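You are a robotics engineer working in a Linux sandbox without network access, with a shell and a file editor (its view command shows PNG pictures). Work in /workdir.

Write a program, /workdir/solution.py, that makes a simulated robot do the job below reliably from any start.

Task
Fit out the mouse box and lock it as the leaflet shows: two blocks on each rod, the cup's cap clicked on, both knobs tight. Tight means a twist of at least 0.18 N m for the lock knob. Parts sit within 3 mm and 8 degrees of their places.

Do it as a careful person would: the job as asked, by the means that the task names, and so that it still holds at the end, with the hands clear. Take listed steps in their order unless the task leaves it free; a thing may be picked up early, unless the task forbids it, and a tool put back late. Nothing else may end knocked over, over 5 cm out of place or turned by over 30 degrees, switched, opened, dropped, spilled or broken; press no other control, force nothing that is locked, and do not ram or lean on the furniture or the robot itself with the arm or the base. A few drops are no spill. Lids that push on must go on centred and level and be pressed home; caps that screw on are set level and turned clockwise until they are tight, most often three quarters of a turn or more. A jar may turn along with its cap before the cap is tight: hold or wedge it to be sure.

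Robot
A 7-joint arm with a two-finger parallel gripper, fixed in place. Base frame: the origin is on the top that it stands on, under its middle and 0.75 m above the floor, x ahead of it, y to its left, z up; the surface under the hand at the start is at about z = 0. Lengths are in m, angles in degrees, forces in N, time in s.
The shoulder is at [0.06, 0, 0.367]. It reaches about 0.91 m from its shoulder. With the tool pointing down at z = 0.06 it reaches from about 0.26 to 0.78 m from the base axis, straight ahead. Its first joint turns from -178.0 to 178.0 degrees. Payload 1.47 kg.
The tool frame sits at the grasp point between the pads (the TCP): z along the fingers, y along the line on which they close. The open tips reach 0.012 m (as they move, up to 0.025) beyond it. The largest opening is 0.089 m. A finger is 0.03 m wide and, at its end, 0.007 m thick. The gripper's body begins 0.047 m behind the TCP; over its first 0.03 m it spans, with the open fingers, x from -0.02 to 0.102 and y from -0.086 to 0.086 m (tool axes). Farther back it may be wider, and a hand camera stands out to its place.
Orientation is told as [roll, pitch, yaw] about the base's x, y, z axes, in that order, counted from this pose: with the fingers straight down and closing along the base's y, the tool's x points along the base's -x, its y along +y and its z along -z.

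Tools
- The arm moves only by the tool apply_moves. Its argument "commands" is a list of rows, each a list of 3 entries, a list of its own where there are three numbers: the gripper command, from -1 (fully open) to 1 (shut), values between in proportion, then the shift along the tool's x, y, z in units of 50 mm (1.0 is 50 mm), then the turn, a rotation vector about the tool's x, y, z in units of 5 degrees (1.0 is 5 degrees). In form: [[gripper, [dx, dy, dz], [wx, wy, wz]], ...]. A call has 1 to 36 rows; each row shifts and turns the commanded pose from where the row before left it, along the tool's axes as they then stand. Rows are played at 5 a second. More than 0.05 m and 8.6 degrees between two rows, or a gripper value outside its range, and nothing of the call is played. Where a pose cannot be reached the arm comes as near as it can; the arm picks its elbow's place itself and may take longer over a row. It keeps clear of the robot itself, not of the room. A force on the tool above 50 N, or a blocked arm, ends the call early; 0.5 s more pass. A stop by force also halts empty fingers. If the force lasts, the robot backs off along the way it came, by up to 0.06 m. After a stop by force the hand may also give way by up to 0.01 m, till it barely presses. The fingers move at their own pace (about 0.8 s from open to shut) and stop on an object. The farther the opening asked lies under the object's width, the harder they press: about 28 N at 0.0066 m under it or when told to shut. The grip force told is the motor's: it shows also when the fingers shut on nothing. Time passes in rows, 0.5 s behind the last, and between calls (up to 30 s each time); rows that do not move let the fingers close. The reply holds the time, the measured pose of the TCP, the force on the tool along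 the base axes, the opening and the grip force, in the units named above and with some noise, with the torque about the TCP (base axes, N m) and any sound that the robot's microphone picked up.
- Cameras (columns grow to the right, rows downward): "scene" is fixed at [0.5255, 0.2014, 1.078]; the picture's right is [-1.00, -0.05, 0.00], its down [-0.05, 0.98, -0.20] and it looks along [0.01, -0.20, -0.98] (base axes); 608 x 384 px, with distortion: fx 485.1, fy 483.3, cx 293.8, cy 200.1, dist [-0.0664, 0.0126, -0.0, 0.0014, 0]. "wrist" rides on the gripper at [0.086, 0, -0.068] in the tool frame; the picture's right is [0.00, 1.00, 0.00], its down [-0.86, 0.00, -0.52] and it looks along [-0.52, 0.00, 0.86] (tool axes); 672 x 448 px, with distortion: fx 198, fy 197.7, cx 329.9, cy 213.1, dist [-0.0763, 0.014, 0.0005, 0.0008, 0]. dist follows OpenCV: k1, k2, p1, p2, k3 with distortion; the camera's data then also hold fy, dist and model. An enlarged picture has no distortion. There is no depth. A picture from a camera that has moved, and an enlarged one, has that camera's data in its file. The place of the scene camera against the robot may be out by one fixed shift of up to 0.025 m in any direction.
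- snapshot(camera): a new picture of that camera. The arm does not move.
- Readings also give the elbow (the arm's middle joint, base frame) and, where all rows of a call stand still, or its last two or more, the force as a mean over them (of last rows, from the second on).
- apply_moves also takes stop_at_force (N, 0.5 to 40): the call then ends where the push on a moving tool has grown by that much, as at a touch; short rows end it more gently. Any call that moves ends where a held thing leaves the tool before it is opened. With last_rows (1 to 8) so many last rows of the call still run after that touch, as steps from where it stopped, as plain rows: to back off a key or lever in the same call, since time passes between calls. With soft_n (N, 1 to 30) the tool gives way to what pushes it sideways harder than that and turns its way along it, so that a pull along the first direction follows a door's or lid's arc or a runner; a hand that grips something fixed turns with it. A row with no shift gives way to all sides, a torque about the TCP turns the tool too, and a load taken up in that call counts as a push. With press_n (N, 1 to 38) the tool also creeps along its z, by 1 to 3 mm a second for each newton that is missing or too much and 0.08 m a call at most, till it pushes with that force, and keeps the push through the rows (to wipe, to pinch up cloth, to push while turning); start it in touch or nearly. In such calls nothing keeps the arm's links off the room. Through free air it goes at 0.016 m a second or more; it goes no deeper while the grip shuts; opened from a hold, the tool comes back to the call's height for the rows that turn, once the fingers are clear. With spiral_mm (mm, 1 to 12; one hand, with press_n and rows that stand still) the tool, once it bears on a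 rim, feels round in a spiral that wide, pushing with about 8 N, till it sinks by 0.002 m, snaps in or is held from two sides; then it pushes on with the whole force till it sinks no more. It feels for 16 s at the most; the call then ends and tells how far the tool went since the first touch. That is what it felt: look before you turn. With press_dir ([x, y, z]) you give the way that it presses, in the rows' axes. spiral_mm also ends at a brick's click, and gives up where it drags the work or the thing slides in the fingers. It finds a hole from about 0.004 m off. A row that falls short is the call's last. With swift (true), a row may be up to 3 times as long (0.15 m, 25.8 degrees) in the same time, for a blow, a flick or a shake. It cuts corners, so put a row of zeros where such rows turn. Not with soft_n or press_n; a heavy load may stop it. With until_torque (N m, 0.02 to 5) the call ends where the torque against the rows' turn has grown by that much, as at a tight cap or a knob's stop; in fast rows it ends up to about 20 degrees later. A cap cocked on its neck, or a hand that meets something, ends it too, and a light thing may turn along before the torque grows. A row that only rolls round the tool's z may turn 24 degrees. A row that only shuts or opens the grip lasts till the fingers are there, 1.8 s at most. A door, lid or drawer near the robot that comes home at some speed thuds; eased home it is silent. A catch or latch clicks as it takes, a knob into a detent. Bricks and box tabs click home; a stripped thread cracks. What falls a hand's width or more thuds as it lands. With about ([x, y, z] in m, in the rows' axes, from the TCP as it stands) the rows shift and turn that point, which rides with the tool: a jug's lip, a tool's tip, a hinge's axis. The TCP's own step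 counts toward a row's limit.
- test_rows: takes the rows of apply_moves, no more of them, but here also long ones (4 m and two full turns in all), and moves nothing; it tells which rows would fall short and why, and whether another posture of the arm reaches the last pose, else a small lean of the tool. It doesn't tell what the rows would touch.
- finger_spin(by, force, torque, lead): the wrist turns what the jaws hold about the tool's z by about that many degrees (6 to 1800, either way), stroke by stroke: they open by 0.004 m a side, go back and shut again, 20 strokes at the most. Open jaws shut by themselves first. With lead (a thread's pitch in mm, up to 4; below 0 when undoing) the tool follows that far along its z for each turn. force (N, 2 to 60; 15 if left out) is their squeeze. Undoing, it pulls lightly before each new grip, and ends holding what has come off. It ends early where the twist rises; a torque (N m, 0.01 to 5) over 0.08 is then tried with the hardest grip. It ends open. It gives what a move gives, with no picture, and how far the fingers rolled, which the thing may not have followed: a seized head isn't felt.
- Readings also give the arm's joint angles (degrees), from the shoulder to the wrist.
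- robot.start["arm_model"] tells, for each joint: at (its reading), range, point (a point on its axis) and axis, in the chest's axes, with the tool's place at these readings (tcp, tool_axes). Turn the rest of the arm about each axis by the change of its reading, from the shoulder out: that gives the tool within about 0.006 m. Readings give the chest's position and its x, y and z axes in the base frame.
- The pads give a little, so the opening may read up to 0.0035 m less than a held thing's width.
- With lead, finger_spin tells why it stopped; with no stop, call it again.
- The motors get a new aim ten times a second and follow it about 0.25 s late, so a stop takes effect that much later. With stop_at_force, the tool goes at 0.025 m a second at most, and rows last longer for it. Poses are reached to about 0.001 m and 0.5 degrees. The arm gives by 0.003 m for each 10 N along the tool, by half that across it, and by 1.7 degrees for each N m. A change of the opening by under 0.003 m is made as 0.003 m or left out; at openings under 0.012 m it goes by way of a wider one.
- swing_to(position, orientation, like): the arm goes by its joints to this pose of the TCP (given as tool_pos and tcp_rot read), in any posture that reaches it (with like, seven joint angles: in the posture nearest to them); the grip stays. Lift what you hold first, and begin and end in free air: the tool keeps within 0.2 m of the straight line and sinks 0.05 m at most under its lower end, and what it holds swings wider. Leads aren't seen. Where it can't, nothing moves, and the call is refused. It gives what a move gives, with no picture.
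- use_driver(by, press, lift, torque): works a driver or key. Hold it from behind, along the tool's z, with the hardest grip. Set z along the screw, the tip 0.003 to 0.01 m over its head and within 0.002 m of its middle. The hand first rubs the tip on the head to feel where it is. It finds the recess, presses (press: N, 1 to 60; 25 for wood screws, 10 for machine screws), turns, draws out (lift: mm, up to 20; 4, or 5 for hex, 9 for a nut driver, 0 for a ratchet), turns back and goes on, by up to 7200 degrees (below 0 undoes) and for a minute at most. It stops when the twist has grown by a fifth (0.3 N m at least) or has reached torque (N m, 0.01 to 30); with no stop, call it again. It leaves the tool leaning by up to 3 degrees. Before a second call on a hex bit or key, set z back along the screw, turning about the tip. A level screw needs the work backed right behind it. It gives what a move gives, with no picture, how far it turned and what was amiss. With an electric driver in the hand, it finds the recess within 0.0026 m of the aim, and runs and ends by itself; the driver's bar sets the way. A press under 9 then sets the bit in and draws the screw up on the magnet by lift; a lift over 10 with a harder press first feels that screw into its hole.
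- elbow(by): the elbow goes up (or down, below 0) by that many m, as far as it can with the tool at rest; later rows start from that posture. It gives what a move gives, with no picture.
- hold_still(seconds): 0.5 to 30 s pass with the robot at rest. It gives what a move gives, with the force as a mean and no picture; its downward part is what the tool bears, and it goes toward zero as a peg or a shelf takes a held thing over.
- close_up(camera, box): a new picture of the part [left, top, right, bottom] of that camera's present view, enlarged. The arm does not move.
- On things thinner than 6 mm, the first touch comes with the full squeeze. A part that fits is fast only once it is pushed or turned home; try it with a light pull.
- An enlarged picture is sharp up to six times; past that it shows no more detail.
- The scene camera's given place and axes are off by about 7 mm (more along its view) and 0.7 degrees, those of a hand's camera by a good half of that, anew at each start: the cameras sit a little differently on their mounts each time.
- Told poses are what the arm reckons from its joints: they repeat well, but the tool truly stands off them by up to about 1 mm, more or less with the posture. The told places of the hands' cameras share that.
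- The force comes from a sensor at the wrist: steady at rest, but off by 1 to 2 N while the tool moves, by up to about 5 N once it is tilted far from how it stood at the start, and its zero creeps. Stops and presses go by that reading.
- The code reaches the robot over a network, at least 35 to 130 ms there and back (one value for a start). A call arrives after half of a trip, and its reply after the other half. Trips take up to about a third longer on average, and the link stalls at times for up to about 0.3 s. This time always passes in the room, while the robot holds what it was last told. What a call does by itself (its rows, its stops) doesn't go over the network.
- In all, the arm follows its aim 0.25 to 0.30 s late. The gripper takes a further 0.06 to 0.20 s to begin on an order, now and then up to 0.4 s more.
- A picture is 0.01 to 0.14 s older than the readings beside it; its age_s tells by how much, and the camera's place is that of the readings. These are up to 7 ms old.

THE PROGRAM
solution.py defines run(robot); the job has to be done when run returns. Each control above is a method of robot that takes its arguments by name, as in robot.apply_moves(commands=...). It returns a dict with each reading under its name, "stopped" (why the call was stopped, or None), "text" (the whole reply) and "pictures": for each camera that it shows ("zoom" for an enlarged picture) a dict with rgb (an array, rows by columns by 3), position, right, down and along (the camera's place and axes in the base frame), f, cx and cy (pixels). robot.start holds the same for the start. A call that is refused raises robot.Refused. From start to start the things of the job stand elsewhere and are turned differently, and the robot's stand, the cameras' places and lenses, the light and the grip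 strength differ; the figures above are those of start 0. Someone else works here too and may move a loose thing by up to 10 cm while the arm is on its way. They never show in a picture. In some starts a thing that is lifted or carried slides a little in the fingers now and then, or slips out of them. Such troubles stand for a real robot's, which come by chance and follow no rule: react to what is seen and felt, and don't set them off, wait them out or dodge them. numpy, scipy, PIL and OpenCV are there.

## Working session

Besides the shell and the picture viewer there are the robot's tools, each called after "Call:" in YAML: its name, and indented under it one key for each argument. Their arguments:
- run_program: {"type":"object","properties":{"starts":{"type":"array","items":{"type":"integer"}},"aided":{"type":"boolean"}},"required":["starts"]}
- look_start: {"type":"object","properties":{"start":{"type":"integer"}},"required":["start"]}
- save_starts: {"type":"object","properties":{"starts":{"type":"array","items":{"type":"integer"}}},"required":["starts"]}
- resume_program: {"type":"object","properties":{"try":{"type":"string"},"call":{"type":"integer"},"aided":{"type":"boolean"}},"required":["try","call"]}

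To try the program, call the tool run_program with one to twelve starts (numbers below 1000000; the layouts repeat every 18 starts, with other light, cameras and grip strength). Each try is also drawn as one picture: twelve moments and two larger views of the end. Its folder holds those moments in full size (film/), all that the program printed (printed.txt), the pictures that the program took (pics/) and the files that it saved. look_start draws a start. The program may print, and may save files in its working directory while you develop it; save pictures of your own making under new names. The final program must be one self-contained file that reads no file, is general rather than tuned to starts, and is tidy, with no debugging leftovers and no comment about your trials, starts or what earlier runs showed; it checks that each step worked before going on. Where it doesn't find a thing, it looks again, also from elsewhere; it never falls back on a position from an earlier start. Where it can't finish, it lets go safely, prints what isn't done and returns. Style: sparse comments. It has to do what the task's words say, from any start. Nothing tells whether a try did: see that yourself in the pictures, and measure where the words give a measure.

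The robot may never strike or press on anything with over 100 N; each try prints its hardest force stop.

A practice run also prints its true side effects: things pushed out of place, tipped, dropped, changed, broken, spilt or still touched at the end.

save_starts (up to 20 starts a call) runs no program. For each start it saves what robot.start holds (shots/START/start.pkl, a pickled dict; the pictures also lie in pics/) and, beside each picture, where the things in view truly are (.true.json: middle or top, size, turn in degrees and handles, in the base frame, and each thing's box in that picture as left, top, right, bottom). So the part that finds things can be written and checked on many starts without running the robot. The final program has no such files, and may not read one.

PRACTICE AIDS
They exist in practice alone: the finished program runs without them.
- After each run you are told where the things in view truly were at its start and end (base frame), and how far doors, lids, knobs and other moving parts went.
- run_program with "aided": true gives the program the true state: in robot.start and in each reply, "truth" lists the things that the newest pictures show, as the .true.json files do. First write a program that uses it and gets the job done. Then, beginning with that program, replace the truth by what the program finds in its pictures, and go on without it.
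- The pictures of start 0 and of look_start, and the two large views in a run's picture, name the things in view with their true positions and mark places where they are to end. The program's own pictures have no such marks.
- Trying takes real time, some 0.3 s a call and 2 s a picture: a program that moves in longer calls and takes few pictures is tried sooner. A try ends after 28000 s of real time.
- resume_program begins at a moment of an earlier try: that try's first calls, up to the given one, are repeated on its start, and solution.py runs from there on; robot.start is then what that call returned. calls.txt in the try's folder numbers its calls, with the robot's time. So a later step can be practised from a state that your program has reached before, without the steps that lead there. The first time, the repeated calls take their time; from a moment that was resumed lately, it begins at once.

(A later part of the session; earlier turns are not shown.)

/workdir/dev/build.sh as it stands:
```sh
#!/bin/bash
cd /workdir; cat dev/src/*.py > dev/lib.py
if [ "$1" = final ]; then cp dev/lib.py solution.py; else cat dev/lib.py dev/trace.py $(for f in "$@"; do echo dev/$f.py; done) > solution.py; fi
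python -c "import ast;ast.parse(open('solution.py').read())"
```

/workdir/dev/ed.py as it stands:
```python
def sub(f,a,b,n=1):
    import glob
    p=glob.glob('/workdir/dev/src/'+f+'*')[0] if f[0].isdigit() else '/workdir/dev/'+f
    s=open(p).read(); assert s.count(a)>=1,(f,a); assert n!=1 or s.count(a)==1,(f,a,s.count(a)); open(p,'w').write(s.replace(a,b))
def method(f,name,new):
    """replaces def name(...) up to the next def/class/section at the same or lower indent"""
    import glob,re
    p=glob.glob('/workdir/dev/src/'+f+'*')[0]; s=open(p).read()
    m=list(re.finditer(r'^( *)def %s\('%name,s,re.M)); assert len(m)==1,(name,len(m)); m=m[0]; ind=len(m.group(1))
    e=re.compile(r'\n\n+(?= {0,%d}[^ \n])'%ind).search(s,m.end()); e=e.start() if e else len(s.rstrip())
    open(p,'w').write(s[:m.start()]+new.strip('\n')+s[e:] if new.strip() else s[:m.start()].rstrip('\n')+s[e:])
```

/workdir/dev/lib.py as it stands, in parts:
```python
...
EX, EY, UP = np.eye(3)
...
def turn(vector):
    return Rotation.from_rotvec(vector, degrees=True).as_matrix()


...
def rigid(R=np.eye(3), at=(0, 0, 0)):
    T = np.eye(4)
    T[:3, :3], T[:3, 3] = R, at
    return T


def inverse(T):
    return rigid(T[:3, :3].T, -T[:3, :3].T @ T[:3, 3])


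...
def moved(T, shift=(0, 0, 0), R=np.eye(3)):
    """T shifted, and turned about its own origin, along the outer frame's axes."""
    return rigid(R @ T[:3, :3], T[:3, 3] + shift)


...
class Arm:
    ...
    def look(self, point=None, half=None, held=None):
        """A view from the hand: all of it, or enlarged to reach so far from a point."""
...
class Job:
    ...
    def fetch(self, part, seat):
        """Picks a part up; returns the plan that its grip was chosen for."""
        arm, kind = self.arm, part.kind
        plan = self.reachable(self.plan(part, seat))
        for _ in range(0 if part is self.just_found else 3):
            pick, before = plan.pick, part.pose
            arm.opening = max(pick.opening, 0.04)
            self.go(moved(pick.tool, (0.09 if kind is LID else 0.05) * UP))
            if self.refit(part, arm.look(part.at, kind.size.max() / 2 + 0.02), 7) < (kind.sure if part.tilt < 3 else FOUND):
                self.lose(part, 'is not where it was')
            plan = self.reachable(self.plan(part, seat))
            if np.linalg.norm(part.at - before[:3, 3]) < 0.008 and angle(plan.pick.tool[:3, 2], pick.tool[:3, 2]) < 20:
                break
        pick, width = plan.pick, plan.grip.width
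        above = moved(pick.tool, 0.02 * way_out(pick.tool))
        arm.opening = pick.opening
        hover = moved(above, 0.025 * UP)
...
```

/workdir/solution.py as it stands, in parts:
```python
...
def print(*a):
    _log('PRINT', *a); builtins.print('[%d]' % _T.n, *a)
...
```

```bash
cd /workdir && grep "inspect\|best ->\|reachable\|PRINT" runs/033_start52/log.txt | cut -c1-170; for s in 50 51 53 55 56 57; do echo == $s; grep -B3 "PRINT the \(arm fell\|baffle is not where\|rod is not where\|.* was not between\)\|PRINT no baffle" runs/031_start$s/log.txt | sed 's/J \[[^]]*\] el [0-9.]*//' | grep -v "look ->" | cut -c1-150 | head -16; done
```

```text
  1    1  PRINT lost
  4    1   best -> baffle standing n=23220 0.27 [ 2. 79. 30.] t0; 0.06 [-3. 72. 52.] t0; 0.06 [-21.  72.  52.] t0; 0.04 [19. 72. 52.] t0
  4    2   best -> baffle fallen n=66000 0.28 [16. 72. 65.] t71; 0.27 [20. 72. 77.] t72; 0.21 [ 9. 72. 61.] t80; 0.16 [11. 71. 67.] t85; -0.04 [ 7. 73. 44.] t55
  4    2   inspect ('baffle', array([-3.5, 64.8, 41. ]), 0.06)
 13    4    best -> baffle standing n=26940 0.13 [-20.  72.  52.] t0; -0.02 [ 3. 72. 52.] t0; -0.03 [15. 72. 29.] t0; -0.05 [50. 72. 30.] t0
 13    6    best -> baffle fallen n=60000 0.06 [29. 72. 38.] t10; -0.38 [ 7. 71. 40.] t54; -0.43 [ 2. 71. 35.] t26; -0.50 [20. 71. 39.] t65; -0.63 [19. 70. 33.] t33
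 13    6   inspect -> 0.13 baffle [-19.6  72.5  52. ] tilt 0.0 err [-33.7  -4.6  22.4] tilt 14
 16    6   best -> baffle standing n=0 
 16    6   best -> baffle fallen n=0 
 16    6   inspect ('baffle', array([-54.5,  -0.3,  40.5]), 0.085)
 25    7    best -> baffle standing n=3300 0.09 [-13.  78.  30.] t0; -0.16 [ 1. 70. 55.] t0; -0.20 [-38.  71.  52.] t0; -0.23 [-13.  70.  52.] t0
 25    9    best -> baffle fallen n=24000 0.05 [-9. 72. 55.] t4; 0.04 [-0. 75. 47.] t23; 0.01 [ 1. 73. 52.] t28; -0.00 [ 3. 73. 52.] t9; -0.20 [-21.  72.  55.] t2
 25    9   inspect -> 0.09 baffle [-13.   78.2  29.5] tilt 0.0 err [-27.1   1.2  -0.2] tilt 14
 28    9   best -> baffle standing n=0 
 28    9   best -> baffle fallen n=0 
 28    9   inspect ('baffle', array([55.5, -0.5, 40.5]), 0.085)
 37    9    best -> baffle standing n=0 
 37   11    best -> baffle fallen n=24000 -0.05 [106.  16.  84.] t38; -0.05 [80. 12. 74.] t28; -0.07 [62.  8. 74.] t68; -0.10 [68.  8. 66.] t67; -0.13 [68. 10. 74.] t27
 37   11   inspect -> -0.05 baffle [106.5  15.6  83.7] tilt 37.6 err [42.9  3.6 27.1] tilt 0
 40   12   best -> baffle standing n=13140 0.38 [10. 77. 52.] t0; 0.14 [-2. 77. 52.] t0; 0.02 [-18.  70.  30.] t0; -0.18 [21. 70. 30.] t0
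 40   12   best -> baffle fallen n=66000 0.81 [17. 75. 27.] t14; 0.80 [17. 75. 26.] t14; 0.36 [16. 73. 59.] t50; 0.14 [-2. 70. 47.] t65; 0.11 [ 3. 72. 57.] t85
 40   13   inspect ('baffle', array([16.8, 75. , 41. ]), 0.045)
 49   14    best -> baffle standing n=26100 0.10 [15. 71. 29.] t0; 0.06 [ 4. 72. 30.] t0; -0.11 [37. 71. 29.] t0; -0.19 [-14.  71.  30.] t0
 49   16    best -> baffle fallen n=72000 0.75 [15. 77. 30.] t13; 0.47 [15. 76. 30.] t13; -0.03 [15. 69. 29.] t7; -0.92 [33. 65. 28.] t50; -0.94 [ 3. 65. 27.] t47
 49   17   inspect -> 0.75 baffle [15.2 76.6 30.2] tilt 13.0 err [ 1.1 -0.4  0.6] tilt 14
 50   24   reachable -> cost 6.0 to [-62.3 150.7  28.9] w 84 in hand [-12.    0.   13.7] lean 7 open 89/89
 75   25   reachable -> cost 0.1 to [-64.3  11.7  55. ] w 4 in hand [ 0.   0.  31.1] lean 0 open 16/16
 78   26   reachable -> cost 0.0 to [-64.3  11.7  55. ] w 4 in hand [ 0.   0.  31.1] lean 0 open 16/16
== 50
 92   16   look_in_hand -> False 0.07 hand [-0.1 -3.  30.7] axis [ -0.1   0.2 -57.3] baffle [ 68.9 153.   29.5] tilt 0.0 err [-0.2  4.6 -0.5] tilt 1
 93   16   . apply 1  [ 68.9 152.6  60.2] F [-0.2, 0.1, -0.1] gap 16.1  ['mean force: [-0.11, -0.75, -0.03]']
 94   16   . apply 4  [ 68.7 153.8 105.8] F [0.1, 0.1, -0.1] gap 16.1  
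 94   16  PRINT the baffle was not between the fingers
--
139   27   look_in_hand -> False 0.16 hand [ 0.6  0.8 47.9] axis [-19.7  -0.3 -53.8] baffle [ 68.4 152.   29.8] tilt 0.0 err [-0.7  2.6 -0.2] tilt 5
140   27   . apply 1  [ 84.3 152.4  74.9] F [-0.7, 0.2, -0.6] gap 16.1  ['mean force: [-0.5, 0.21, -0.61]']
141   27   . apply 3  [ 85.2 152.4 120. ] F [-0.5, 0.0, -0.4] gap 16.1  
141   27  PRINT the baffle was not between the fingers
--
243   56    . apply 26  [-63.5 129.3 138.5] F [-0.5, 0.4, -0.4] gap 88.8  
244   56    refit -> 0.73 baffle [-65.  152.1  28.8] tilt 0.0 err [ 0.8  2.7 -1.2] tilt 4
244   56  PRINT the baffle is not where it was put
== 51
134   23    . apply 26  [-61.4 129.2 137.8] F [-0.8, 0.2, 0.1] gap 88.8  
135   23    refit -> 0.69 baffle [-61.3 146.1  28.9] tilt 0.0 err [ 1.3 -3.   0.8] tilt 175
135   23  PRINT the baffle is not where it was put
--
191   37    . apply 26  [-62.  129.6 137.9] F [-0.4, 0.4, 0.1] gap 88.8  
192   37    refit -> 0.72 baffle [-60.7 146.   29. ] tilt 0.0 err [ 1.9 -3.2 -0.1] tilt 5
192   37  PRINT the baffle is not where it was put
== 53
119   24   . apply 4  [-57.7  90.2  59.1] F [0.6, 7.6, -2.6] gap 84.0  
119   24  deliver baffle
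120   24   . apply 10  [-58.4 160.7  79.1] F [-0.3, -0.3, 0.1] gap 84.0  
120   24  PRINT the arm fell short: None
== 55
115   22   . apply 1  [ 64.7 131.2  32.2] F [-0.4, -0.3, 4.3] gap 20.8  ['mean force: [-3.81, -3.37, 3.88]', 'stopped in row 1: the held thing left th
116   22   . apply 1  [ 63.6 131.7  31.8] F [-0.3, -3.1, -0.5] gap 88.8  ['mean force: [-0.56, -2.8, -0.14]']
117   22   . apply 3  [ 59.8 121.9  66.8] F [-0.4, -3.3, -0.3] gap 88.8  
117   22  PRINT the baffle was not between the fingers
== 56
164   38   . apply 4  [25.7 92.7 55.2] F [-5.4, 5.6, -1.8] gap 84.0  
164   38  deliver baffle
165   38   . apply 10  [ 62.6 158.7  73. ] F [1.7, -2.3, -1.0] gap 84.0  
165   38  PRINT the arm fell short: None
--
246   60   . apply 10  [ -83.1 -110.2   80.9] F [-0.3, -0.4, 0.3] gap 39.5  
247   60   refit -> 0.40 rod [ -83.8 -107.8    8.2] tilt 89.8 err [-1.1 -4.1  0.9] tilt 90
247   60  PRINT the rod is not where it was
--
307   88   . apply 36  [-145.2  -44.9  127.7] F [2.1, -3.0, -1.3] gap 6.1  
308   88   . apply 36  [-148.   -45.1  127.2] F [2.4, -3.1, -1.5] gap 6.1  ["out of reach, approached as far as the arm can: row 11 (row 11: the arm w
309   88   . apply 1  [-132.4  -54.5  129.3] F [2.4, -3.2, -1.4] gap 6.1  
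309   88  PRINT the arm fell short: None
== 57
286   79   . apply 9  [-117.6  -88.   104.3] F [-0.2, 0.0, -0.3] gap 40.1  
287   79   refit -> 0.00 rod [-126.2  -97.    21.2] tilt 51.1 err [-8.2 -9.4  0.2] tilt 55
287   79  PRINT the rod is not where it was
--
355  116   . apply 1  [ -8.4 204.6  33.9] F [0.3, -0.1, 0.2] gap 0.0  ['mean force: [0.28, -0.02, 0.3]']
356  116   . apply 1  [ -8.4 204.8  34. ] F [0.0, -0.4, 0.6] gap 18.1  ['mean force: [0.09, -0.32, 0.49]']
357  116   . apply 3  [ -8.6 204.6  77.9] F [0.3, -0.7, 0.2] gap 18.1  
357  116  PRINT the rod was not between the fingers
```

```bash
cd /workdir && dev/build.sh final && awk 'length>130 {print FILENAME": "FNR": "length": "$0}' dev/src/*.py; grep -n "#" solution.py | grep -v "^[0-9]*:# ---" | cut -c1-170; python -m pyflakes solution.py 2>&1 | head; python - <<'EOF'
import re,collections
s=open('/workdir/solution.py').read()
names=re.findall(r'^\s*(?:def|class) (\w+)',s,re.M)+re.findall(r'^([A-Z_]+)\b',s,re.M)
print([n for n in set(names) if len(re.findall(r'\b%s\b'%n,s))<2])
EOF
```

```text
dev/src/50_plan.py: 170: 132:             change = moved(rigid(at=part.at), count * 0.004 * turn(heading * UP) @ EX, turn(count * spin * UP)) @ rigid(at=-part.at)
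dev/src/60_job.py: 160: 131:         targets = ([] if guess is None else [guess[:3, 3]]) + [turn(bearing * UP) @ EX * 0.55 for bearing in (0, 35, -35, 70, -70)]
dev/src/60_job.py: 450: 131:             if -0.0036 < arm.gap - width < 0.002 and self.look_in_hand(arm.look(part.at, kind.size.max() / 2 + 0.02, part), False):
187:    sure: float = 0.5  # the share of its edges that must match
188:    rests: tuple = (0, 90)  # the tilts at which it rests on level ground
256:    if h > 3 * r:  # a slender thing's sides must not run on past its ends
335:    headings: tuple = (0,)  # the turns about the vertical that will do as well
416:FINGER = np.array([  # half width, inner and outer face from the pad, start and end behind the tip
444:    # the corners of the fingertips are rounded
639:    if body.kind is BLOCK and len(points):  # no edge shows against another block
671:    if body.kind is KNOB:  # it may lie on the label, which has its colour
675:    if body.kind is ROD and body.tilt > 30 and body.at[2] < FLOOR:  # on the board it differs more in hue than in brightness
851:    if body.kind is ROD and (body.tilt > 10 or foot[2] > 0.025):  # rims and ledges look like a rod but would not hold one
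1002:            if kind is LID:  # its long edges match even where it is far out along them
1366:SIGHT = turn(-16 * EY) @ UP  # the line of sight, in the tool frame, that the open fingers leave most room around
1368:DEAREST = 28  # the highest cost of a carry
1369:FOUND = 0.5  # the least quality of a part that is found again
1370:SNUG, TIGHT = 0.23, 0.33  # N m: the twist that has to be felt on a knob, and that of the last nip
1371:UPRIGHT, SIDEWAYS, UPSIDE_DOWN = (3, 0, 0), (11, 90, 90), (16, 180, 180)  # a detour's cost, the tilt when let go and when at rest
1414:    # ---- what is known
1462:    # ---- moving and looking
1513:    # ---- finding things
1703:    # ---- planning a carry
1770:    # ---- handling
1838:        thin = self.width < 0.01  # then its size does not tell its distance
1923:        if seat.kind is ROD and 0.002 < abs(early) < 0.012:  # the height of the touch tells how far it is from the camera
python3.13: No module named pyflakes
[]
```

```bash
cd /workdir && cat > dev/e1.py <<'EOF'
import sys; sys.path.insert(0,'/workdir/dev')
from ed import *
sub('50','''            change = moved(rigid(at=part.at), count * 0.004 * turn(heading * UP) @ EX, turn(count * spin * UP)) @ rigid(at=-part.at)
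''','''            change = moved(part.pose, count * 0.004 * turn(heading * UP) @ EX, turn(count * spin * UP)) @ inverse(part.pose)
''')
sub('60','''        targets = ([] if guess is None else [guess[:3, 3]]) + [turn(bearing * UP) @ EX * 0.55 for bearing in (0, 35, -35, 70, -70)]
        for target in targets:''','''        sweep = [turn(bearing * UP) @ EX * 0.55 for bearing in (0, 35, -35, 70, -70)]
        for target in sweep if guess is None else [guess[:3, 3], *sweep]:''')
sub('60','''        arm, kind = self.arm, part.kind
        plan = self.reachable''','''        arm, kind, half = self.arm, part.kind, part.kind.size.max() / 2 + 0.02
        plan = self.reachable''')
sub('60','arm.look(part.at, kind.size.max() / 2 + 0.02), 7)','arm.look(part.at, half), 7)')
sub('60','arm.look(part.at, kind.size.max() / 2 + 0.02, part), False)','arm.look(part.at, half, part), False)')
EOF
python dev/e1.py; dev/build.sh; cp -r dev/src dev/src_034
```

```text
(no output)
```

Call:
run_program:
  starts: [58,59,60,61,62,63,64,65,66,67,68,69]

```text
start 58: the program ran to its end; ended at 858 s after 386 calls; force stops 0; side effects: none; picture: runs/034_start58/film.png
truly, at the start (base frame, m): baffle middle [0.433, 0.454, 0.03], turned -135.0 degrees; bait block middle [0.316, 0.193, 0.013], turned -140.0 degrees; bait block middle [0.414, 0.497, 0.013], turned -159.0 degrees; baffle middle [0.345, 0.366, 0.03], turned -135.0 degrees; bait block middle [0.35, 0.152, 0.013], turned 137.0 degrees; bait block middle [0.368, 0.438, 0.013], turned 107.0 degrees; lure cup middle [0.25, 0.313, 0.018], turned -135.0 degrees; box lid middle [0.65, 0.509, 0.017], turned -45.0 degrees; lock knob middle [0.286, 0.045, 0.014], turned 78.0 degrees; lock knob middle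 [0.239, 0.122, 0.014], turned -135.0 degrees; vented cap middle [0.212, 0.219, 0.01], turned -135.0 degrees
truly, at the end (base frame, m): box lid middle [0.495, 0.305, 0.093], turned -135.0 degrees; lock knob middle [0.58, 0.389, 0.093], turned 17.0 degrees; lock knob middle [0.41, 0.219, 0.093], turned 166.0 degrees; mouse box middle [0.495, 0.304, 0.051], turned -135.0 degrees; mouse box kit board middle [0.463, 0.336, 0.01], turned -135.0 degrees; leaflet middle [0.491, -0.032, 0.133], turned -135.0 degrees; blue cold water paddle middle [0.776, 0.14, 0.2], turned to -0.0 degrees (shut 0.0, open 20.0); old toothbrush middle [0.191, -0.064, 0.008], turned -131.0 degrees; red hot water paddle middle [0.851, 0.21, 0.2], turned to -0.0 degrees (shut 0.0, open 20.0)
truly, parts that move: blue cold water paddle turns from 0 (shut) to 20 (open) degrees: -0 at the start, -0 to -0 on the way, -0 at the end; red hot water paddle turns from 0 (shut) to 20 (open) degrees: -0 at the start, -0 to -0 on the way, -0 at the end; spray bottle trigger turns from 0 (shut) to 20 (open) degrees: -0 at the start, -0 to -0 on the way, -0 at the end
[386] The box is fitted out and locked.
calls 386 pics 74 cpu 38 rss 349

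start 59: the program ran to its end; ended at 875 s after 416 calls; force stops 0; side effects: none; picture: runs/034_start59/film.png
truly, at the start (base frame, m): baffle middle [0.433, 0.454, 0.03], turned -135.0 degrees; bait rod middle [0.417, 0.12, 0.029], turned -135.0 degrees; bait block middle [0.378, 0.186, 0.013], turned -9.0 degrees; bait block middle [0.234, 0.296, 0.013], turned 177.0 degrees; baffle middle [0.345, 0.366, 0.03], turned -135.0 degrees; bait rod middle [0.378, 0.081, 0.029], turned -135.0 degrees; bait block middle [0.327, 0.122, 0.013], turned -135.0 degrees; bait block middle [0.298, 0.17, 0.013], turned -77.0 degrees; lure cup middle [0.269, 0.254, 0.018], turned -115.0 degrees; box lid middle [0.678, 0.477, 0.017], turned -44.0 degrees; lock knob middle [0.269, 0.038, 0.014], turned -95.0 degrees; lock knob middle [0.239, 0.122, 0.014], turned -135.0 degrees; vented cap middle [0.222, 0.191, 0.01], turned -58.0 degrees; leaflet middle [0.491, -0.032, 0.133], turned -135.0 degrees; blue cold water paddle middle [0.776, 0.14, 0.2], turned to -0.0 degrees (shut 0.0, open 20.0); mouse box middle [0.495, 0.304, 0.051], turned -135.0 degrees
truly, at the end (base frame, m): box lid middle [0.495, 0.305, 0.093], turned -135.0 degrees; lock knob middle [0.41, 0.219, 0.093], turned -85.0 degrees; lock knob middle [0.58, 0.389, 0.093], turned -100.0 degrees; mouse box middle [0.495, 0.304, 0.051], turned -135.0 degrees; mouse box kit board middle [0.463, 0.336, 0.01], turned -135.0 degrees; leaflet middle [0.491, -0.032, 0.133], turned -135.0 degrees; blue cold water paddle middle [0.776, 0.14, 0.2], turned to -0.0 degrees (shut 0.0, open 20.0); old toothbrush middle [0.191, -0.064, 0.008], turned -131.0 degrees; red hot water paddle middle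 [0.851, 0.21, 0.2], turned to -0.0 degrees (shut 0.0, open 20.0)
truly, parts that move: blue cold water paddle turns from 0 (shut) to 20 (open) degrees: -0 at the start, -0 to -0 on the way, -0 at the end; red hot water paddle turns from 0 (shut) to 20 (open) degrees: -0 at the start, -0 to -0 on the way, -0 at the end; spray bottle trigger turns from 0 (shut) to 20 (open) degrees: -0 at the start, -0 to -0 on the way, -0 at the end
[364] the knob slipped out
[416] The box is fitted out and locked.
calls 416 pics 79 cpu 48 rss 338

start 60: the program ran to its end; ended at 841 s after 391 calls; force stops 0; side effects: none; picture: runs/034_start60/film.png
truly, at the start (base frame, m): baffle middle [0.627, 0.015, 0.03], turned 180.0 degrees; bait rod middle [0.38, -0.21, 0.029], turned 180.0 degrees; bait block middle [0.38, -0.145, 0.013], turned 180.0 degrees; bait block middle [0.703, 0.024, 0.013], turned 13.0 degrees; baffle middle [0.503, 0.015, 0.03], turned 180.0 degrees; bait rod middle [0.325, -0.21, 0.029], turned 180.0 degrees; bait block middle [0.333, 0.069, 0.013], turned 19.0 degrees; bait block middle [0.318, -0.083, 0.013], turned 180.0 degrees; lure cup middle [0.544, 0.063, 0.018], turned 37.0 degrees; box lid middle [0.82, -0.1, 0.017], turned -90.0 degrees; lock knob middle [0.266, -0.169, 0.014], turned 124.0 degrees; lock knob middle [0.255, -0.083, 0.014], turned 180.0 degrees; vented cap middle [0.305, 0.005, 0.01], turned 180.0 degrees; leaflet middle [0.325, -0.37, 0.133], turned 180.0 degrees; old toothbrush middle [0.09, -0.18, 0.008], turned -176.0 degrees; blue cold water paddle middle [0.648, -0.45, 0.2], turned to -0.0 degrees (shut 0.0, open 20.0)
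truly, at the end (base frame, m): box lid middle [0.565, -0.135, 0.093], turned 180.0 degrees; lock knob middle [0.685, -0.135, 0.093], turned 83.0 degrees; lock knob middle [0.445, -0.135, 0.093], turned 153.0 degrees; mouse box middle [0.565, -0.135, 0.051], turned 180.0 degrees; mouse box kit board middle [0.565, -0.09, 0.01], turned 180.0 degrees; leaflet middle [0.325, -0.37, 0.133], turned 180.0 degrees; blue cold water paddle middle [0.648, -0.45, 0.2], turned to -0.0 degrees (shut 0.0, open 20.0); old toothbrush middle [0.09, -0.18, 0.008], turned -176.0 degrees; red hot water paddle middle [0.75, -0.454, 0.2], turned to -0.0 degrees (shut 0.0, open 20.0)
truly, parts that move: blue cold water paddle turns from 0 (shut) to 20 (open) degrees: -0 at the start, -0 to -0 on the way, -0 at the end; spray bottle trigger turns from 0 (shut) to 20 (open) degrees: -0 at the start, -0 to -0 on the way, -0 at the end; red hot water paddle turns from 0 (shut) to 20 (open) degrees: -0 at the start, -0 to -0 on the way, -0 at the end
[391] The box is fitted out and locked.
calls 391 pics 74 cpu 42 rss 344

start 61: the program ran to its end; ended at 898 s after 419 calls; force stops 0; side effects: none; picture: runs/034_start61/film.png
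truly, at the start (base frame, m): baffle middle [0.627, 0.015, 0.03], turned 180.0 degrees; bait rod middle [0.38, -0.21, 0.029], turned 180.0 degrees; bait block middle [0.396, -0.083, 0.013], turned 129.0 degrees; bait block middle [0.478, -0.019, 0.013], turned 79.0 degrees; baffle middle [0.503, 0.015, 0.03], turned 180.0 degrees; bait rod middle [0.325, -0.21, 0.029], turned 180.0 degrees; bait block middle [0.318, -0.145, 0.013], turned 180.0 degrees; bait block middle [0.355, 0.028, 0.013], turned -128.0 degrees; lure cup middle [0.517, 0.056, 0.018], turned -52.0 degrees; box lid middle [0.82, -0.1, 0.017], turned -90.0 degrees; lock knob middle [0.25, -0.132, 0.014], turned -168.0 degrees; lock knob middle [0.255, -0.083, 0.014], turned 180.0 degrees; vented cap middle [0.295, -0.027, 0.01], turned -86.0 degrees
truly, at the end (base frame, m): box lid middle [0.565, -0.136, 0.093], turned -180.0 degrees; lock knob middle [0.685, -0.136, 0.093], turned 159.0 degrees; lock knob middle [0.445, -0.136, 0.093], turned 153.0 degrees; mouse box middle [0.565, -0.136, 0.051], turned 180.0 degrees; mouse box kit board middle [0.565, -0.09, 0.01], turned 180.0 degrees; leaflet middle [0.325, -0.37, 0.133], turned 180.0 degrees; blue cold water paddle middle [0.648, -0.45, 0.2], turned to -0.0 degrees (shut 0.0, open 20.0); old toothbrush middle [0.09, -0.18, 0.008], turned -176.0 degrees; red hot water paddle middle [0.75, -0.454, 0.2], turned to -0.0 degrees (shut 0.0, open 20.0)
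truly, parts that move: blue cold water paddle turns from 0 (shut) to 20 (open) degrees: -0 at the start, -0 to -0 on the way, -0 at the end; red hot water paddle turns from 0 (shut) to 20 (open) degrees: -0 at the start, -0 to -0 on the way, -0 at the end
[199] the block was not between the fingers
[419] The box is fitted out and locked.
calls 419 pics 82 cpu 53 rss 343

start 62: the program ran to its end; ended at 876 s after 404 calls; force stops 0; side effects: none; picture: runs/034_start62/film.png
truly, at the start (base frame, m): baffle middle [0.433, 0.454, 0.03], turned -135.0 degrees; bait rod middle [0.417, 0.12, 0.029], turned -135.0 degrees; bait block middle [0.208, 0.286, 0.013], turned 117.0 degrees; bait block middle [0.349, 0.186, 0.013], turned -21.0 degrees; baffle middle [0.345, 0.366, 0.03], turned -135.0 degrees; bait rod middle [0.378, 0.081, 0.029], turned -135.0 degrees; bait block middle [0.327, 0.122, 0.013], turned -135.0 degrees; bait block middle [0.269, 0.204, 0.013], turned -17.0 degrees; lure cup middle [0.26, 0.311, 0.018], turned -29.0 degrees; box lid middle [0.65, 0.509, 0.017], turned -45.0 degrees; lock knob middle [0.308, 0.069, 0.014], turned -102.0 degrees; lock knob middle [0.26, 0.109, 0.014], turned 122.0 degrees; vented cap middle [0.212, 0.219, 0.01], turned -135.0 degrees; mouse box kit board middle [0.463, 0.336, 0.01], turned -135.0 degrees; mouse box middle [0.495, 0.304, 0.051], turned -135.0 degrees
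truly, at the end (base frame, m): box lid middle [0.495, 0.304, 0.093], turned -135.0 degrees; lock knob middle [0.58, 0.389, 0.093], turned 10.0 degrees; lock knob middle [0.41, 0.219, 0.093], turned 87.0 degrees; mouse box middle [0.495, 0.304, 0.051], turned -135.0 degrees; mouse box kit board middle [0.463, 0.336, 0.01], turned -135.0 degrees; leaflet middle [0.491, -0.032, 0.133], turned -135.0 degrees; blue cold water paddle middle [0.776, 0.14, 0.2], turned to -0.0 degrees (shut 0.0, open 20.0); old toothbrush middle [0.191, -0.064, 0.008], turned -131.0 degrees; red hot water paddle middle [0.851, 0.21, 0.2], turned to -0.0 degrees (shut 0.0, open 20.0)
truly, parts that move: blue cold water paddle turns from 0 (shut) to 20 (open) degrees: -0 at the start, -0 to -0 on the way, -0 at the end; red hot water paddle turns from 0 (shut) to 20 (open) degrees: -0 at the start, -0 to -0 on the way, -0 at the end
[314] the knob was not between the fingers
[404] The box is fitted out and locked.
calls 404 pics 78 cpu 51 rss 337

start 63: the program ran to its end; ended at 910 s after 411 calls; force stops 0; side effects: none; picture: runs/034_start63/film.png
truly, at the start (base frame, m): baffle middle [0.433, 0.454, 0.03], turned -135.0 degrees; bait rod middle [0.417, 0.12, 0.029], turned -135.0 degrees; bait block middle [0.387, 0.159, 0.013], turned -127.0 degrees; bait block middle [0.223, 0.31, 0.013], turned 39.0 degrees; baffle middle [0.345, 0.366, 0.03], turned -135.0 degrees; bait rod middle [0.378, 0.081, 0.029], turned -135.0 degrees; bait block middle [0.322, 0.132, 0.013], turned -168.0 degrees; bait block middle [0.284, 0.166, 0.013], turned -135.0 degrees; lure cup middle [0.284, 0.245, 0.018], turned 138.0 degrees; box lid middle [0.662, 0.546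, 0.017], turned -50.0 degrees; lock knob middle [0.281, 0.042, 0.014], turned -37.0 degrees; lock knob middle [0.239, 0.122, 0.014], turned -135.0 degrees; vented cap middle [0.212, 0.219, 0.01], turned -135.0 degrees; mouse box kit board middle [0.463, 0.336, 0.01], turned -135.0 degrees; mouse box middle [0.495, 0.304, 0.051], turned -135.0 degrees
truly, at the end (base frame, m): box lid middle [0.495, 0.305, 0.093], turned -135.0 degrees; lock knob middle [0.58, 0.389, 0.093], turned -23.0 degrees; lock knob middle [0.41, 0.219, 0.093], turned -169.0 degrees; mouse box middle [0.495, 0.304, 0.051], turned -135.0 degrees; mouse box kit board middle [0.463, 0.336, 0.01], turned -135.0 degrees; leaflet middle [0.491, -0.032, 0.133], turned -135.0 degrees; blue cold water paddle middle [0.776, 0.14, 0.2], turned to -0.0 degrees (shut 0.0, open 20.0); old toothbrush middle [0.191, -0.064, 0.008], turned -131.0 degrees; red hot water paddle middle [0.852, 0.21, 0.2], turned to -0.0 degrees (shut 0.0, open 20.0)
truly, parts that move: blue cold water paddle turns from 0 (shut) to 20 (open) degrees: -0 at the start, -0 to -0 on the way, -0 at the end; red hot water paddle turns from 0 (shut) to 20 (open) degrees: -0 at the start, -0 to -0 on the way, -0 at the end
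[319] the knob was not between the fingers
[411] The box is fitted out and locked.
calls 411 pics 78 cpu 46 rss 346

start 64: the program ran to its end; ended at 866 s after 402 calls; force stops 0; side effects: none; picture: runs/034_start64/film.png
truly, at the start (base frame, m): baffle middle [0.433, 0.454, 0.03], turned -135.0 degrees; bait rod middle [0.417, 0.12, 0.029], turned -135.0 degrees; bait block middle [0.368, 0.435, 0.013], turned -148.0 degrees; bait block middle [0.267, 0.363, 0.013], turned 92.0 degrees; baffle middle [0.345, 0.366, 0.03], turned -135.0 degrees; bait rod middle [0.378, 0.081, 0.029], turned -135.0 degrees; bait block middle [0.293, 0.158, 0.013], turned -171.0 degrees; bait block middle [0.245, 0.307, 0.013], turned -82.0 degrees; lure cup middle [0.285, 0.248, 0.018], turned 144.0 degrees; box lid middle [0.67, 0.538, 0.017], turned -40.0 degrees; lock knob middle [0.273, 0.067, 0.014], turned -58.0 degrees; lock knob middle [0.239, 0.122, 0.014], turned -135.0 degrees; vented cap middle [0.237, 0.2, 0.01], turned 5.0 degrees; mouse box kit board middle [0.463, 0.336, 0.01], turned -135.0 degrees; mouse box middle [0.495, 0.304, 0.051], turned -135.0 degrees; leaflet middle [0.491, -0.032, 0.133], turned -135.0 degrees
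truly, at the end (base frame, m): box lid middle [0.495, 0.304, 0.093], turned -135.0 degrees; lock knob middle [0.58, 0.389, 0.093], turned -126.0 degrees; lock knob middle [0.41, 0.219, 0.093], turned -161.0 degrees; mouse box middle [0.495, 0.304, 0.051], turned -135.0 degrees; mouse box kit board middle [0.463, 0.336, 0.01], turned -135.0 degrees; leaflet middle [0.491, -0.032, 0.133], turned -135.0 degrees; blue cold water paddle middle [0.776, 0.14, 0.2], turned to -0.0 degrees (shut 0.0, open 20.0); old toothbrush middle [0.191, -0.064, 0.008], turned -131.0 degrees; red hot water paddle middle [0.851, 0.21, 0.2], turned to -0.0 degrees (shut 0.0, open 20.0)
truly, parts that move: blue cold water paddle turns from 0 (shut) to 20 (open) degrees: -0 at the start, -0 to -0 on the way, -0 at the end; red hot water paddle turns from 0 (shut) to 20 (open) degrees: -0 at the start, -0 to -0 on the way, -0 at the end
[212] the block is not where it was
[402] The box is fitted out and locked.
calls 402 pics 78 cpu 45 rss 345

start 65: the program ran to its end; ended at 968 s after 471 calls; force stops 0; side effects: none; picture: runs/034_start65/film.png
truly, at the start (base frame, m): baffle middle [0.433, 0.454, 0.03], turned -135.0 degrees; bait rod middle [0.417, 0.12, 0.029], turned -135.0 degrees; bait block middle [0.311, 0.296, 0.013], turned 129.0 degrees; bait block middle [0.257, 0.263, 0.013], turned 134.0 degrees; baffle middle [0.345, 0.366, 0.03], turned -135.0 degrees; bait block middle [0.289, 0.226, 0.013], turned 77.0 degrees; bait block middle [0.316, 0.145, 0.013], turned -50.0 degrees; lure cup middle [0.353, 0.436, 0.018], turned 119.0 degrees; box lid middle [0.65, 0.509, 0.017], turned -45.0 degrees; lock knob middle [0.316, 0.076,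 0.014], turned -47.0 degrees; lock knob middle [0.21, 0.083, 0.012], turned 159.0 degrees; vented cap middle [0.223, 0.201, 0.01], turned -56.0 degrees; leaflet middle [0.491, -0.032, 0.133], turned -135.0 degrees; blue cold water paddle middle [0.776, 0.14, 0.2], turned to -0.0 degrees (shut 0.0, open 20.0); mouse box middle [0.495, 0.304, 0.051], turned -135.0 degrees; mouse box kit board middle [0.463, 0.336, 0.01], turned -135.0 degrees
truly, at the end (base frame, m): box lid middle [0.496, 0.305, 0.093], turned -135.0 degrees; lock knob middle [0.58, 0.389, 0.093], turned -100.0 degrees; lock knob middle [0.41, 0.219, 0.093], turned -138.0 degrees; mouse box middle [0.495, 0.304, 0.051], turned -135.0 degrees; mouse box kit board middle [0.463, 0.336, 0.01], turned -135.0 degrees; leaflet middle [0.491, -0.032, 0.133], turned -135.0 degrees; blue cold water paddle middle [0.776, 0.14, 0.2], turned to -0.0 degrees (shut 0.0, open 20.0); old toothbrush middle [0.191, -0.064, 0.008], turned -131.0 degrees; red hot water paddle middle [0.851, 0.21, 0.2], turned to -0.0 degrees (shut 0.0, open 20.0)
truly, parts that move: blue cold water paddle turns from 0 (shut) to 20 (open) degrees: -0 at the start, -0 to -0 on the way, -0 at the end; red hot water paddle turns from 0 (shut) to 20 (open) degrees: -0 at the start, -0 to -0 on the way, -0 at the end; spray bottle trigger turns from 0 (shut) to 20 (open) degrees: -0 at the start, -0 to -0 on the way, -0 at the end
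[350] no knob is in sight
[471] The box is fitted out and locked.
calls 471 pics 100 cpu 76 rss 342

start 66: the program ran to its end; ended at 875 s after 417 calls; force stops 0; side effects: none; picture: runs/034_start66/film.png
truly, at the start (base frame, m): baffle middle [0.397, 0.419, 0.03], turned -135.0 degrees; bait rod middle [0.382, 0.085, 0.029], turned -135.0 degrees; bait block middle [0.332, 0.397, 0.013], turned -24.0 degrees; bait block middle [0.301, 0.255, 0.013], turned -43.0 degrees; baffle middle [0.31, 0.331, 0.03], turned -135.0 degrees; bait rod middle [0.343, 0.046, 0.029], turned -135.0 degrees; bait block middle [0.236, 0.177, 0.013], turned 39.0 degrees; bait block middle [0.348, 0.132, 0.013], turned 33.0 degrees; lure cup middle [0.204, 0.277, 0.018], turned -90.0 degrees; box lid middle [0.615, 0.474, 0.017], turned -45.0 degrees; lock knob middle [0.299, 0.057, 0.014], turned -125.0 degrees; lock knob middle [0.269, 0.098, 0.014], turned 74.0 degrees; vented cap middle [0.234, 0.03, 0.01], turned 68.0 degrees; leaflet middle [0.456, -0.067, 0.133], turned -135.0 degrees; blue cold water paddle middle [0.741, 0.105, 0.2], turned to -0.0 degrees (shut 0.0, open 20.0); grey and yellow cloth middle [0.669, -0.141, 0.011], its own corners [[0.659, -0.036, 0.003], [0.628, 0.004, 0.006], [0.727, -0.05, 0.003], [0.628, -0.055, 0.008]], 32% lying open
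truly, at the end (base frame, m): box lid middle [0.46, 0.27, 0.093], turned -135.0 degrees; lock knob middle [0.545, 0.354, 0.093], turned -135.0 degrees; lock knob middle [0.375, 0.184, 0.093], turned 52.0 degrees; mouse box middle [0.46, 0.269, 0.051], turned -135.0 degrees; mouse box kit board middle [0.428, 0.301, 0.01], turned -135.0 degrees; leaflet middle [0.456, -0.067, 0.133], turned -135.0 degrees; blue cold water paddle middle [0.741, 0.105, 0.2], turned to -0.0 degrees (shut 0.0, open 20.0); old toothbrush middle [0.156, -0.099, 0.008], turned -131.0 degrees; red hot water paddle middle [0.816, 0.175, 0.2], turned to -0.0 degrees (shut 0.0, open 20.0)
truly, parts that move: blue cold water paddle turns from 0 (shut) to 20 (open) degrees: -0 at the start, -0 to -0 on the way, -0 at the end; red hot water paddle turns from 0 (shut) to 20 (open) degrees: -0 at the start, -0 to -0 on the way, -0 at the end; spray bottle trigger turns from 0 (shut) to 20 (open) degrees: -0 at the start, -0 to -0 on the way, -0 at the end
[203] the block was not between the fingers
[417] The box is fitted out and locked.
calls 417 pics 80 cpu 46 rss 342

start 67: the program ran to its end; ended at 824 s after 384 calls; force stops 0; side effects: none; picture: runs/034_start67/film.png
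truly, at the start (base frame, m): baffle middle [0.397, 0.419, 0.03], turned -135.0 degrees; bait rod middle [0.382, 0.085, 0.029], turned -135.0 degrees; bait block middle [0.31, 0.117, 0.013], turned -152.0 degrees; bait block middle [0.175, 0.26, 0.013], turned 1.0 degrees; baffle middle [0.31, 0.331, 0.03], turned -135.0 degrees; bait rod middle [0.343, 0.046, 0.029], turned -135.0 degrees; bait block middle [0.296, 0.17, 0.013], turned -136.0 degrees; bait block middle [0.28, 0.361, 0.013], turned -167.0 degrees; lure cup middle [0.255, 0.204, 0.018], turned -9.0 degrees; box lid middle [0.615, 0.474, 0.017], turned -45.0 degrees; lock knob middle [0.26, 0.103, 0.014], turned -43.0 degrees; lock knob middle [0.189, 0.069, 0.014], turned -72.0 degrees; vented cap middle [0.203, 0.161, 0.01], turned -155.0 degrees; mouse box kit board middle [0.428, 0.301, 0.01], turned -135.0 degrees; mouse box middle [0.46, 0.269, 0.051], turned -135.0 degrees
truly, at the end (base frame, m): box lid middle [0.461, 0.269, 0.093], turned -135.0 degrees; lock knob middle [0.545, 0.353, 0.093], turned -59.0 degrees; lock knob middle [0.375, 0.184, 0.093], turned -92.0 degrees; mouse box middle [0.46, 0.269, 0.051], turned -135.0 degrees; mouse box kit board middle [0.428, 0.301, 0.01], turned -135.0 degrees; leaflet middle [0.456, -0.067, 0.133], turned -135.0 degrees; blue cold water paddle middle [0.741, 0.105, 0.2], turned to -0.0 degrees (shut 0.0, open 20.0); old toothbrush middle [0.156, -0.099, 0.008], turned -131.0 degrees; red hot water paddle middle [0.816, 0.175, 0.2], turned to -0.0 degrees (shut 0.0, open 20.0)
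truly, parts that move: blue cold water paddle turns from 0 (shut) to 20 (open) degrees: -0 at the start, -0 to -0 on the way, -0 at the end; red hot water paddle turns from 0 (shut) to 20 (open) degrees: -0 at the start, -0 to -0 on the way, -0 at the end
[384] The box is fitted out and locked.
calls 384 pics 74 cpu 40 rss 347

start 68: the program ran to its end; ended at 957 s after 466 calls; force stops 0; side effects: none; picture: runs/034_start68/film.png
truly, at the start (base frame, m): baffle middle [0.627, 0.015, 0.03], turned 180.0 degrees; bait rod middle [0.38, -0.21, 0.029], turned 180.0 degrees; bait block middle [0.386, -0.107, 0.013], turned -116.0 degrees; bait block middle [0.43, -0.016, 0.013], turned -129.0 degrees; baffle middle [0.503, 0.015, 0.03], turned 180.0 degrees; bait rod middle [0.325, -0.21, 0.029], turned 180.0 degrees; bait block middle [0.318, -0.145, 0.013], turned 180.0 degrees; bait block middle [0.57, 0.069, 0.013], turned 8.0 degrees; lure cup middle [0.465, 0.054, 0.018], turned 116.0 degrees; box lid middle [0.82, -0.1, 0.017], turned -90.0 degrees; lock knob middle [0.27, -0.172, 0.014], turned 100.0 degrees; lock knob middle [0.205, -0.123, 0.012], turned -9.0 degrees; vented cap middle [0.298, -0.029, 0.01], turned 110.0 degrees; mouse box middle [0.565, -0.135, 0.051], turned 180.0 degrees; mouse box kit board middle [0.565, -0.09, 0.01], turned 180.0 degrees; leaflet middle [0.325, -0.37, 0.133], turned 180.0 degrees
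truly, at the end (base frame, m): box lid middle [0.565, -0.135, 0.093], turned 180.0 degrees; lock knob middle [0.685, -0.135, 0.093], turned 87.0 degrees; lock knob middle [0.445, -0.135, 0.093], turned 53.0 degrees; mouse box middle [0.565, -0.135, 0.051], turned 180.0 degrees; mouse box kit board middle [0.565, -0.09, 0.01], turned 180.0 degrees; leaflet middle [0.325, -0.37, 0.133], turned 180.0 degrees; blue cold water paddle middle [0.648, -0.45, 0.2], turned to -0.0 degrees (shut 0.0, open 20.0); old toothbrush middle [0.09, -0.18, 0.008], turned -176.0 degrees; red hot water paddle middle [0.75, -0.454, 0.2], turned to -0.0 degrees (shut 0.0, open 20.0)
truly, parts that move: blue cold water paddle turns from 0 (shut) to 20 (open) degrees: -0 at the start, -0 to -0 on the way, -0 at the end; red hot water paddle turns from 0 (shut) to 20 (open) degrees: -0 at the start, -0 to -0 on the way, -0 at the end; spray bottle trigger turns from 0 (shut) to 20 (open) degrees: -0 at the start, -0 to -0 on the way, -0 at the end
[356] no knob is in sight
[466] The box is fitted out and locked.
calls 466 pics 97 cpu 72 rss 346

start 69: the program ran to its end; ended at 1076 s after 535 calls; force stops 0; side effects: none; picture: runs/034_start69/film.png
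truly, at the start (base frame, m): baffle middle [0.433, 0.454, 0.03], turned -135.0 degrees; bait rod middle [0.417, 0.12, 0.029], turned -135.0 degrees; bait block middle [0.223, 0.318, 0.013], turned -97.0 degrees; bait block middle [0.38, 0.16, 0.013], turned -74.0 degrees; baffle middle [0.345, 0.366, 0.03], turned -135.0 degrees; bait rod middle [0.378, 0.081, 0.029], turned -135.0 degrees; bait block middle [0.342, 0.12, 0.013], turned -171.0 degrees; bait block middle [0.327, 0.201, 0.013], turned -153.0 degrees; lure cup middle [0.291, 0.253, 0.018], turned 27.0 degrees; box lid middle [0.65, 0.509, 0.017], turned -45.0 degrees; lock knob middle [0.247, 0.047, 0.012], turned -138.0 degrees; lock knob middle [0.243, 0.133, 0.014], turned 169.0 degrees; vented cap middle [0.212, 0.219, 0.01], turned -135.0 degrees; mouse box middle [0.495, 0.304, 0.051], turned -135.0 degrees; mouse box kit board middle [0.463, 0.336, 0.01], turned -135.0 degrees; blue cold water paddle middle [0.776, 0.14, 0.2], turned to -0.0 degrees (shut 0.0, open 20.0)
truly, at the end (base frame, m): box lid middle [0.495, 0.303, 0.093], turned -135.0 degrees; lock knob middle [0.41, 0.219, 0.093], turned -75.0 degrees; lock knob middle [0.58, 0.389, 0.093], turned 85.0 degrees; mouse box middle [0.495, 0.304, 0.051], turned -135.0 degrees; mouse box kit board middle [0.463, 0.336, 0.01], turned -135.0 degrees; leaflet middle [0.491, -0.032, 0.133], turned -135.0 degrees; old toothbrush middle [0.191, -0.064, 0.008], turned -131.0 degrees
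truly, parts that move: blue cold water paddle turns from 0 (shut) to 20 (open) degrees: -0 at the start, -0 to -0 on the way, -0 at the end; red hot water paddle turns from 0 (shut) to 20 (open) degrees: -0 at the start, -0 to -0 on the way, -0 at the end
[71] the baffle slipped out
[281] the cup is not where it was
[408] no knob is in sight
[535] The box is fitted out and locked.
calls 535 pics 118 cpu 103 rss 345
```

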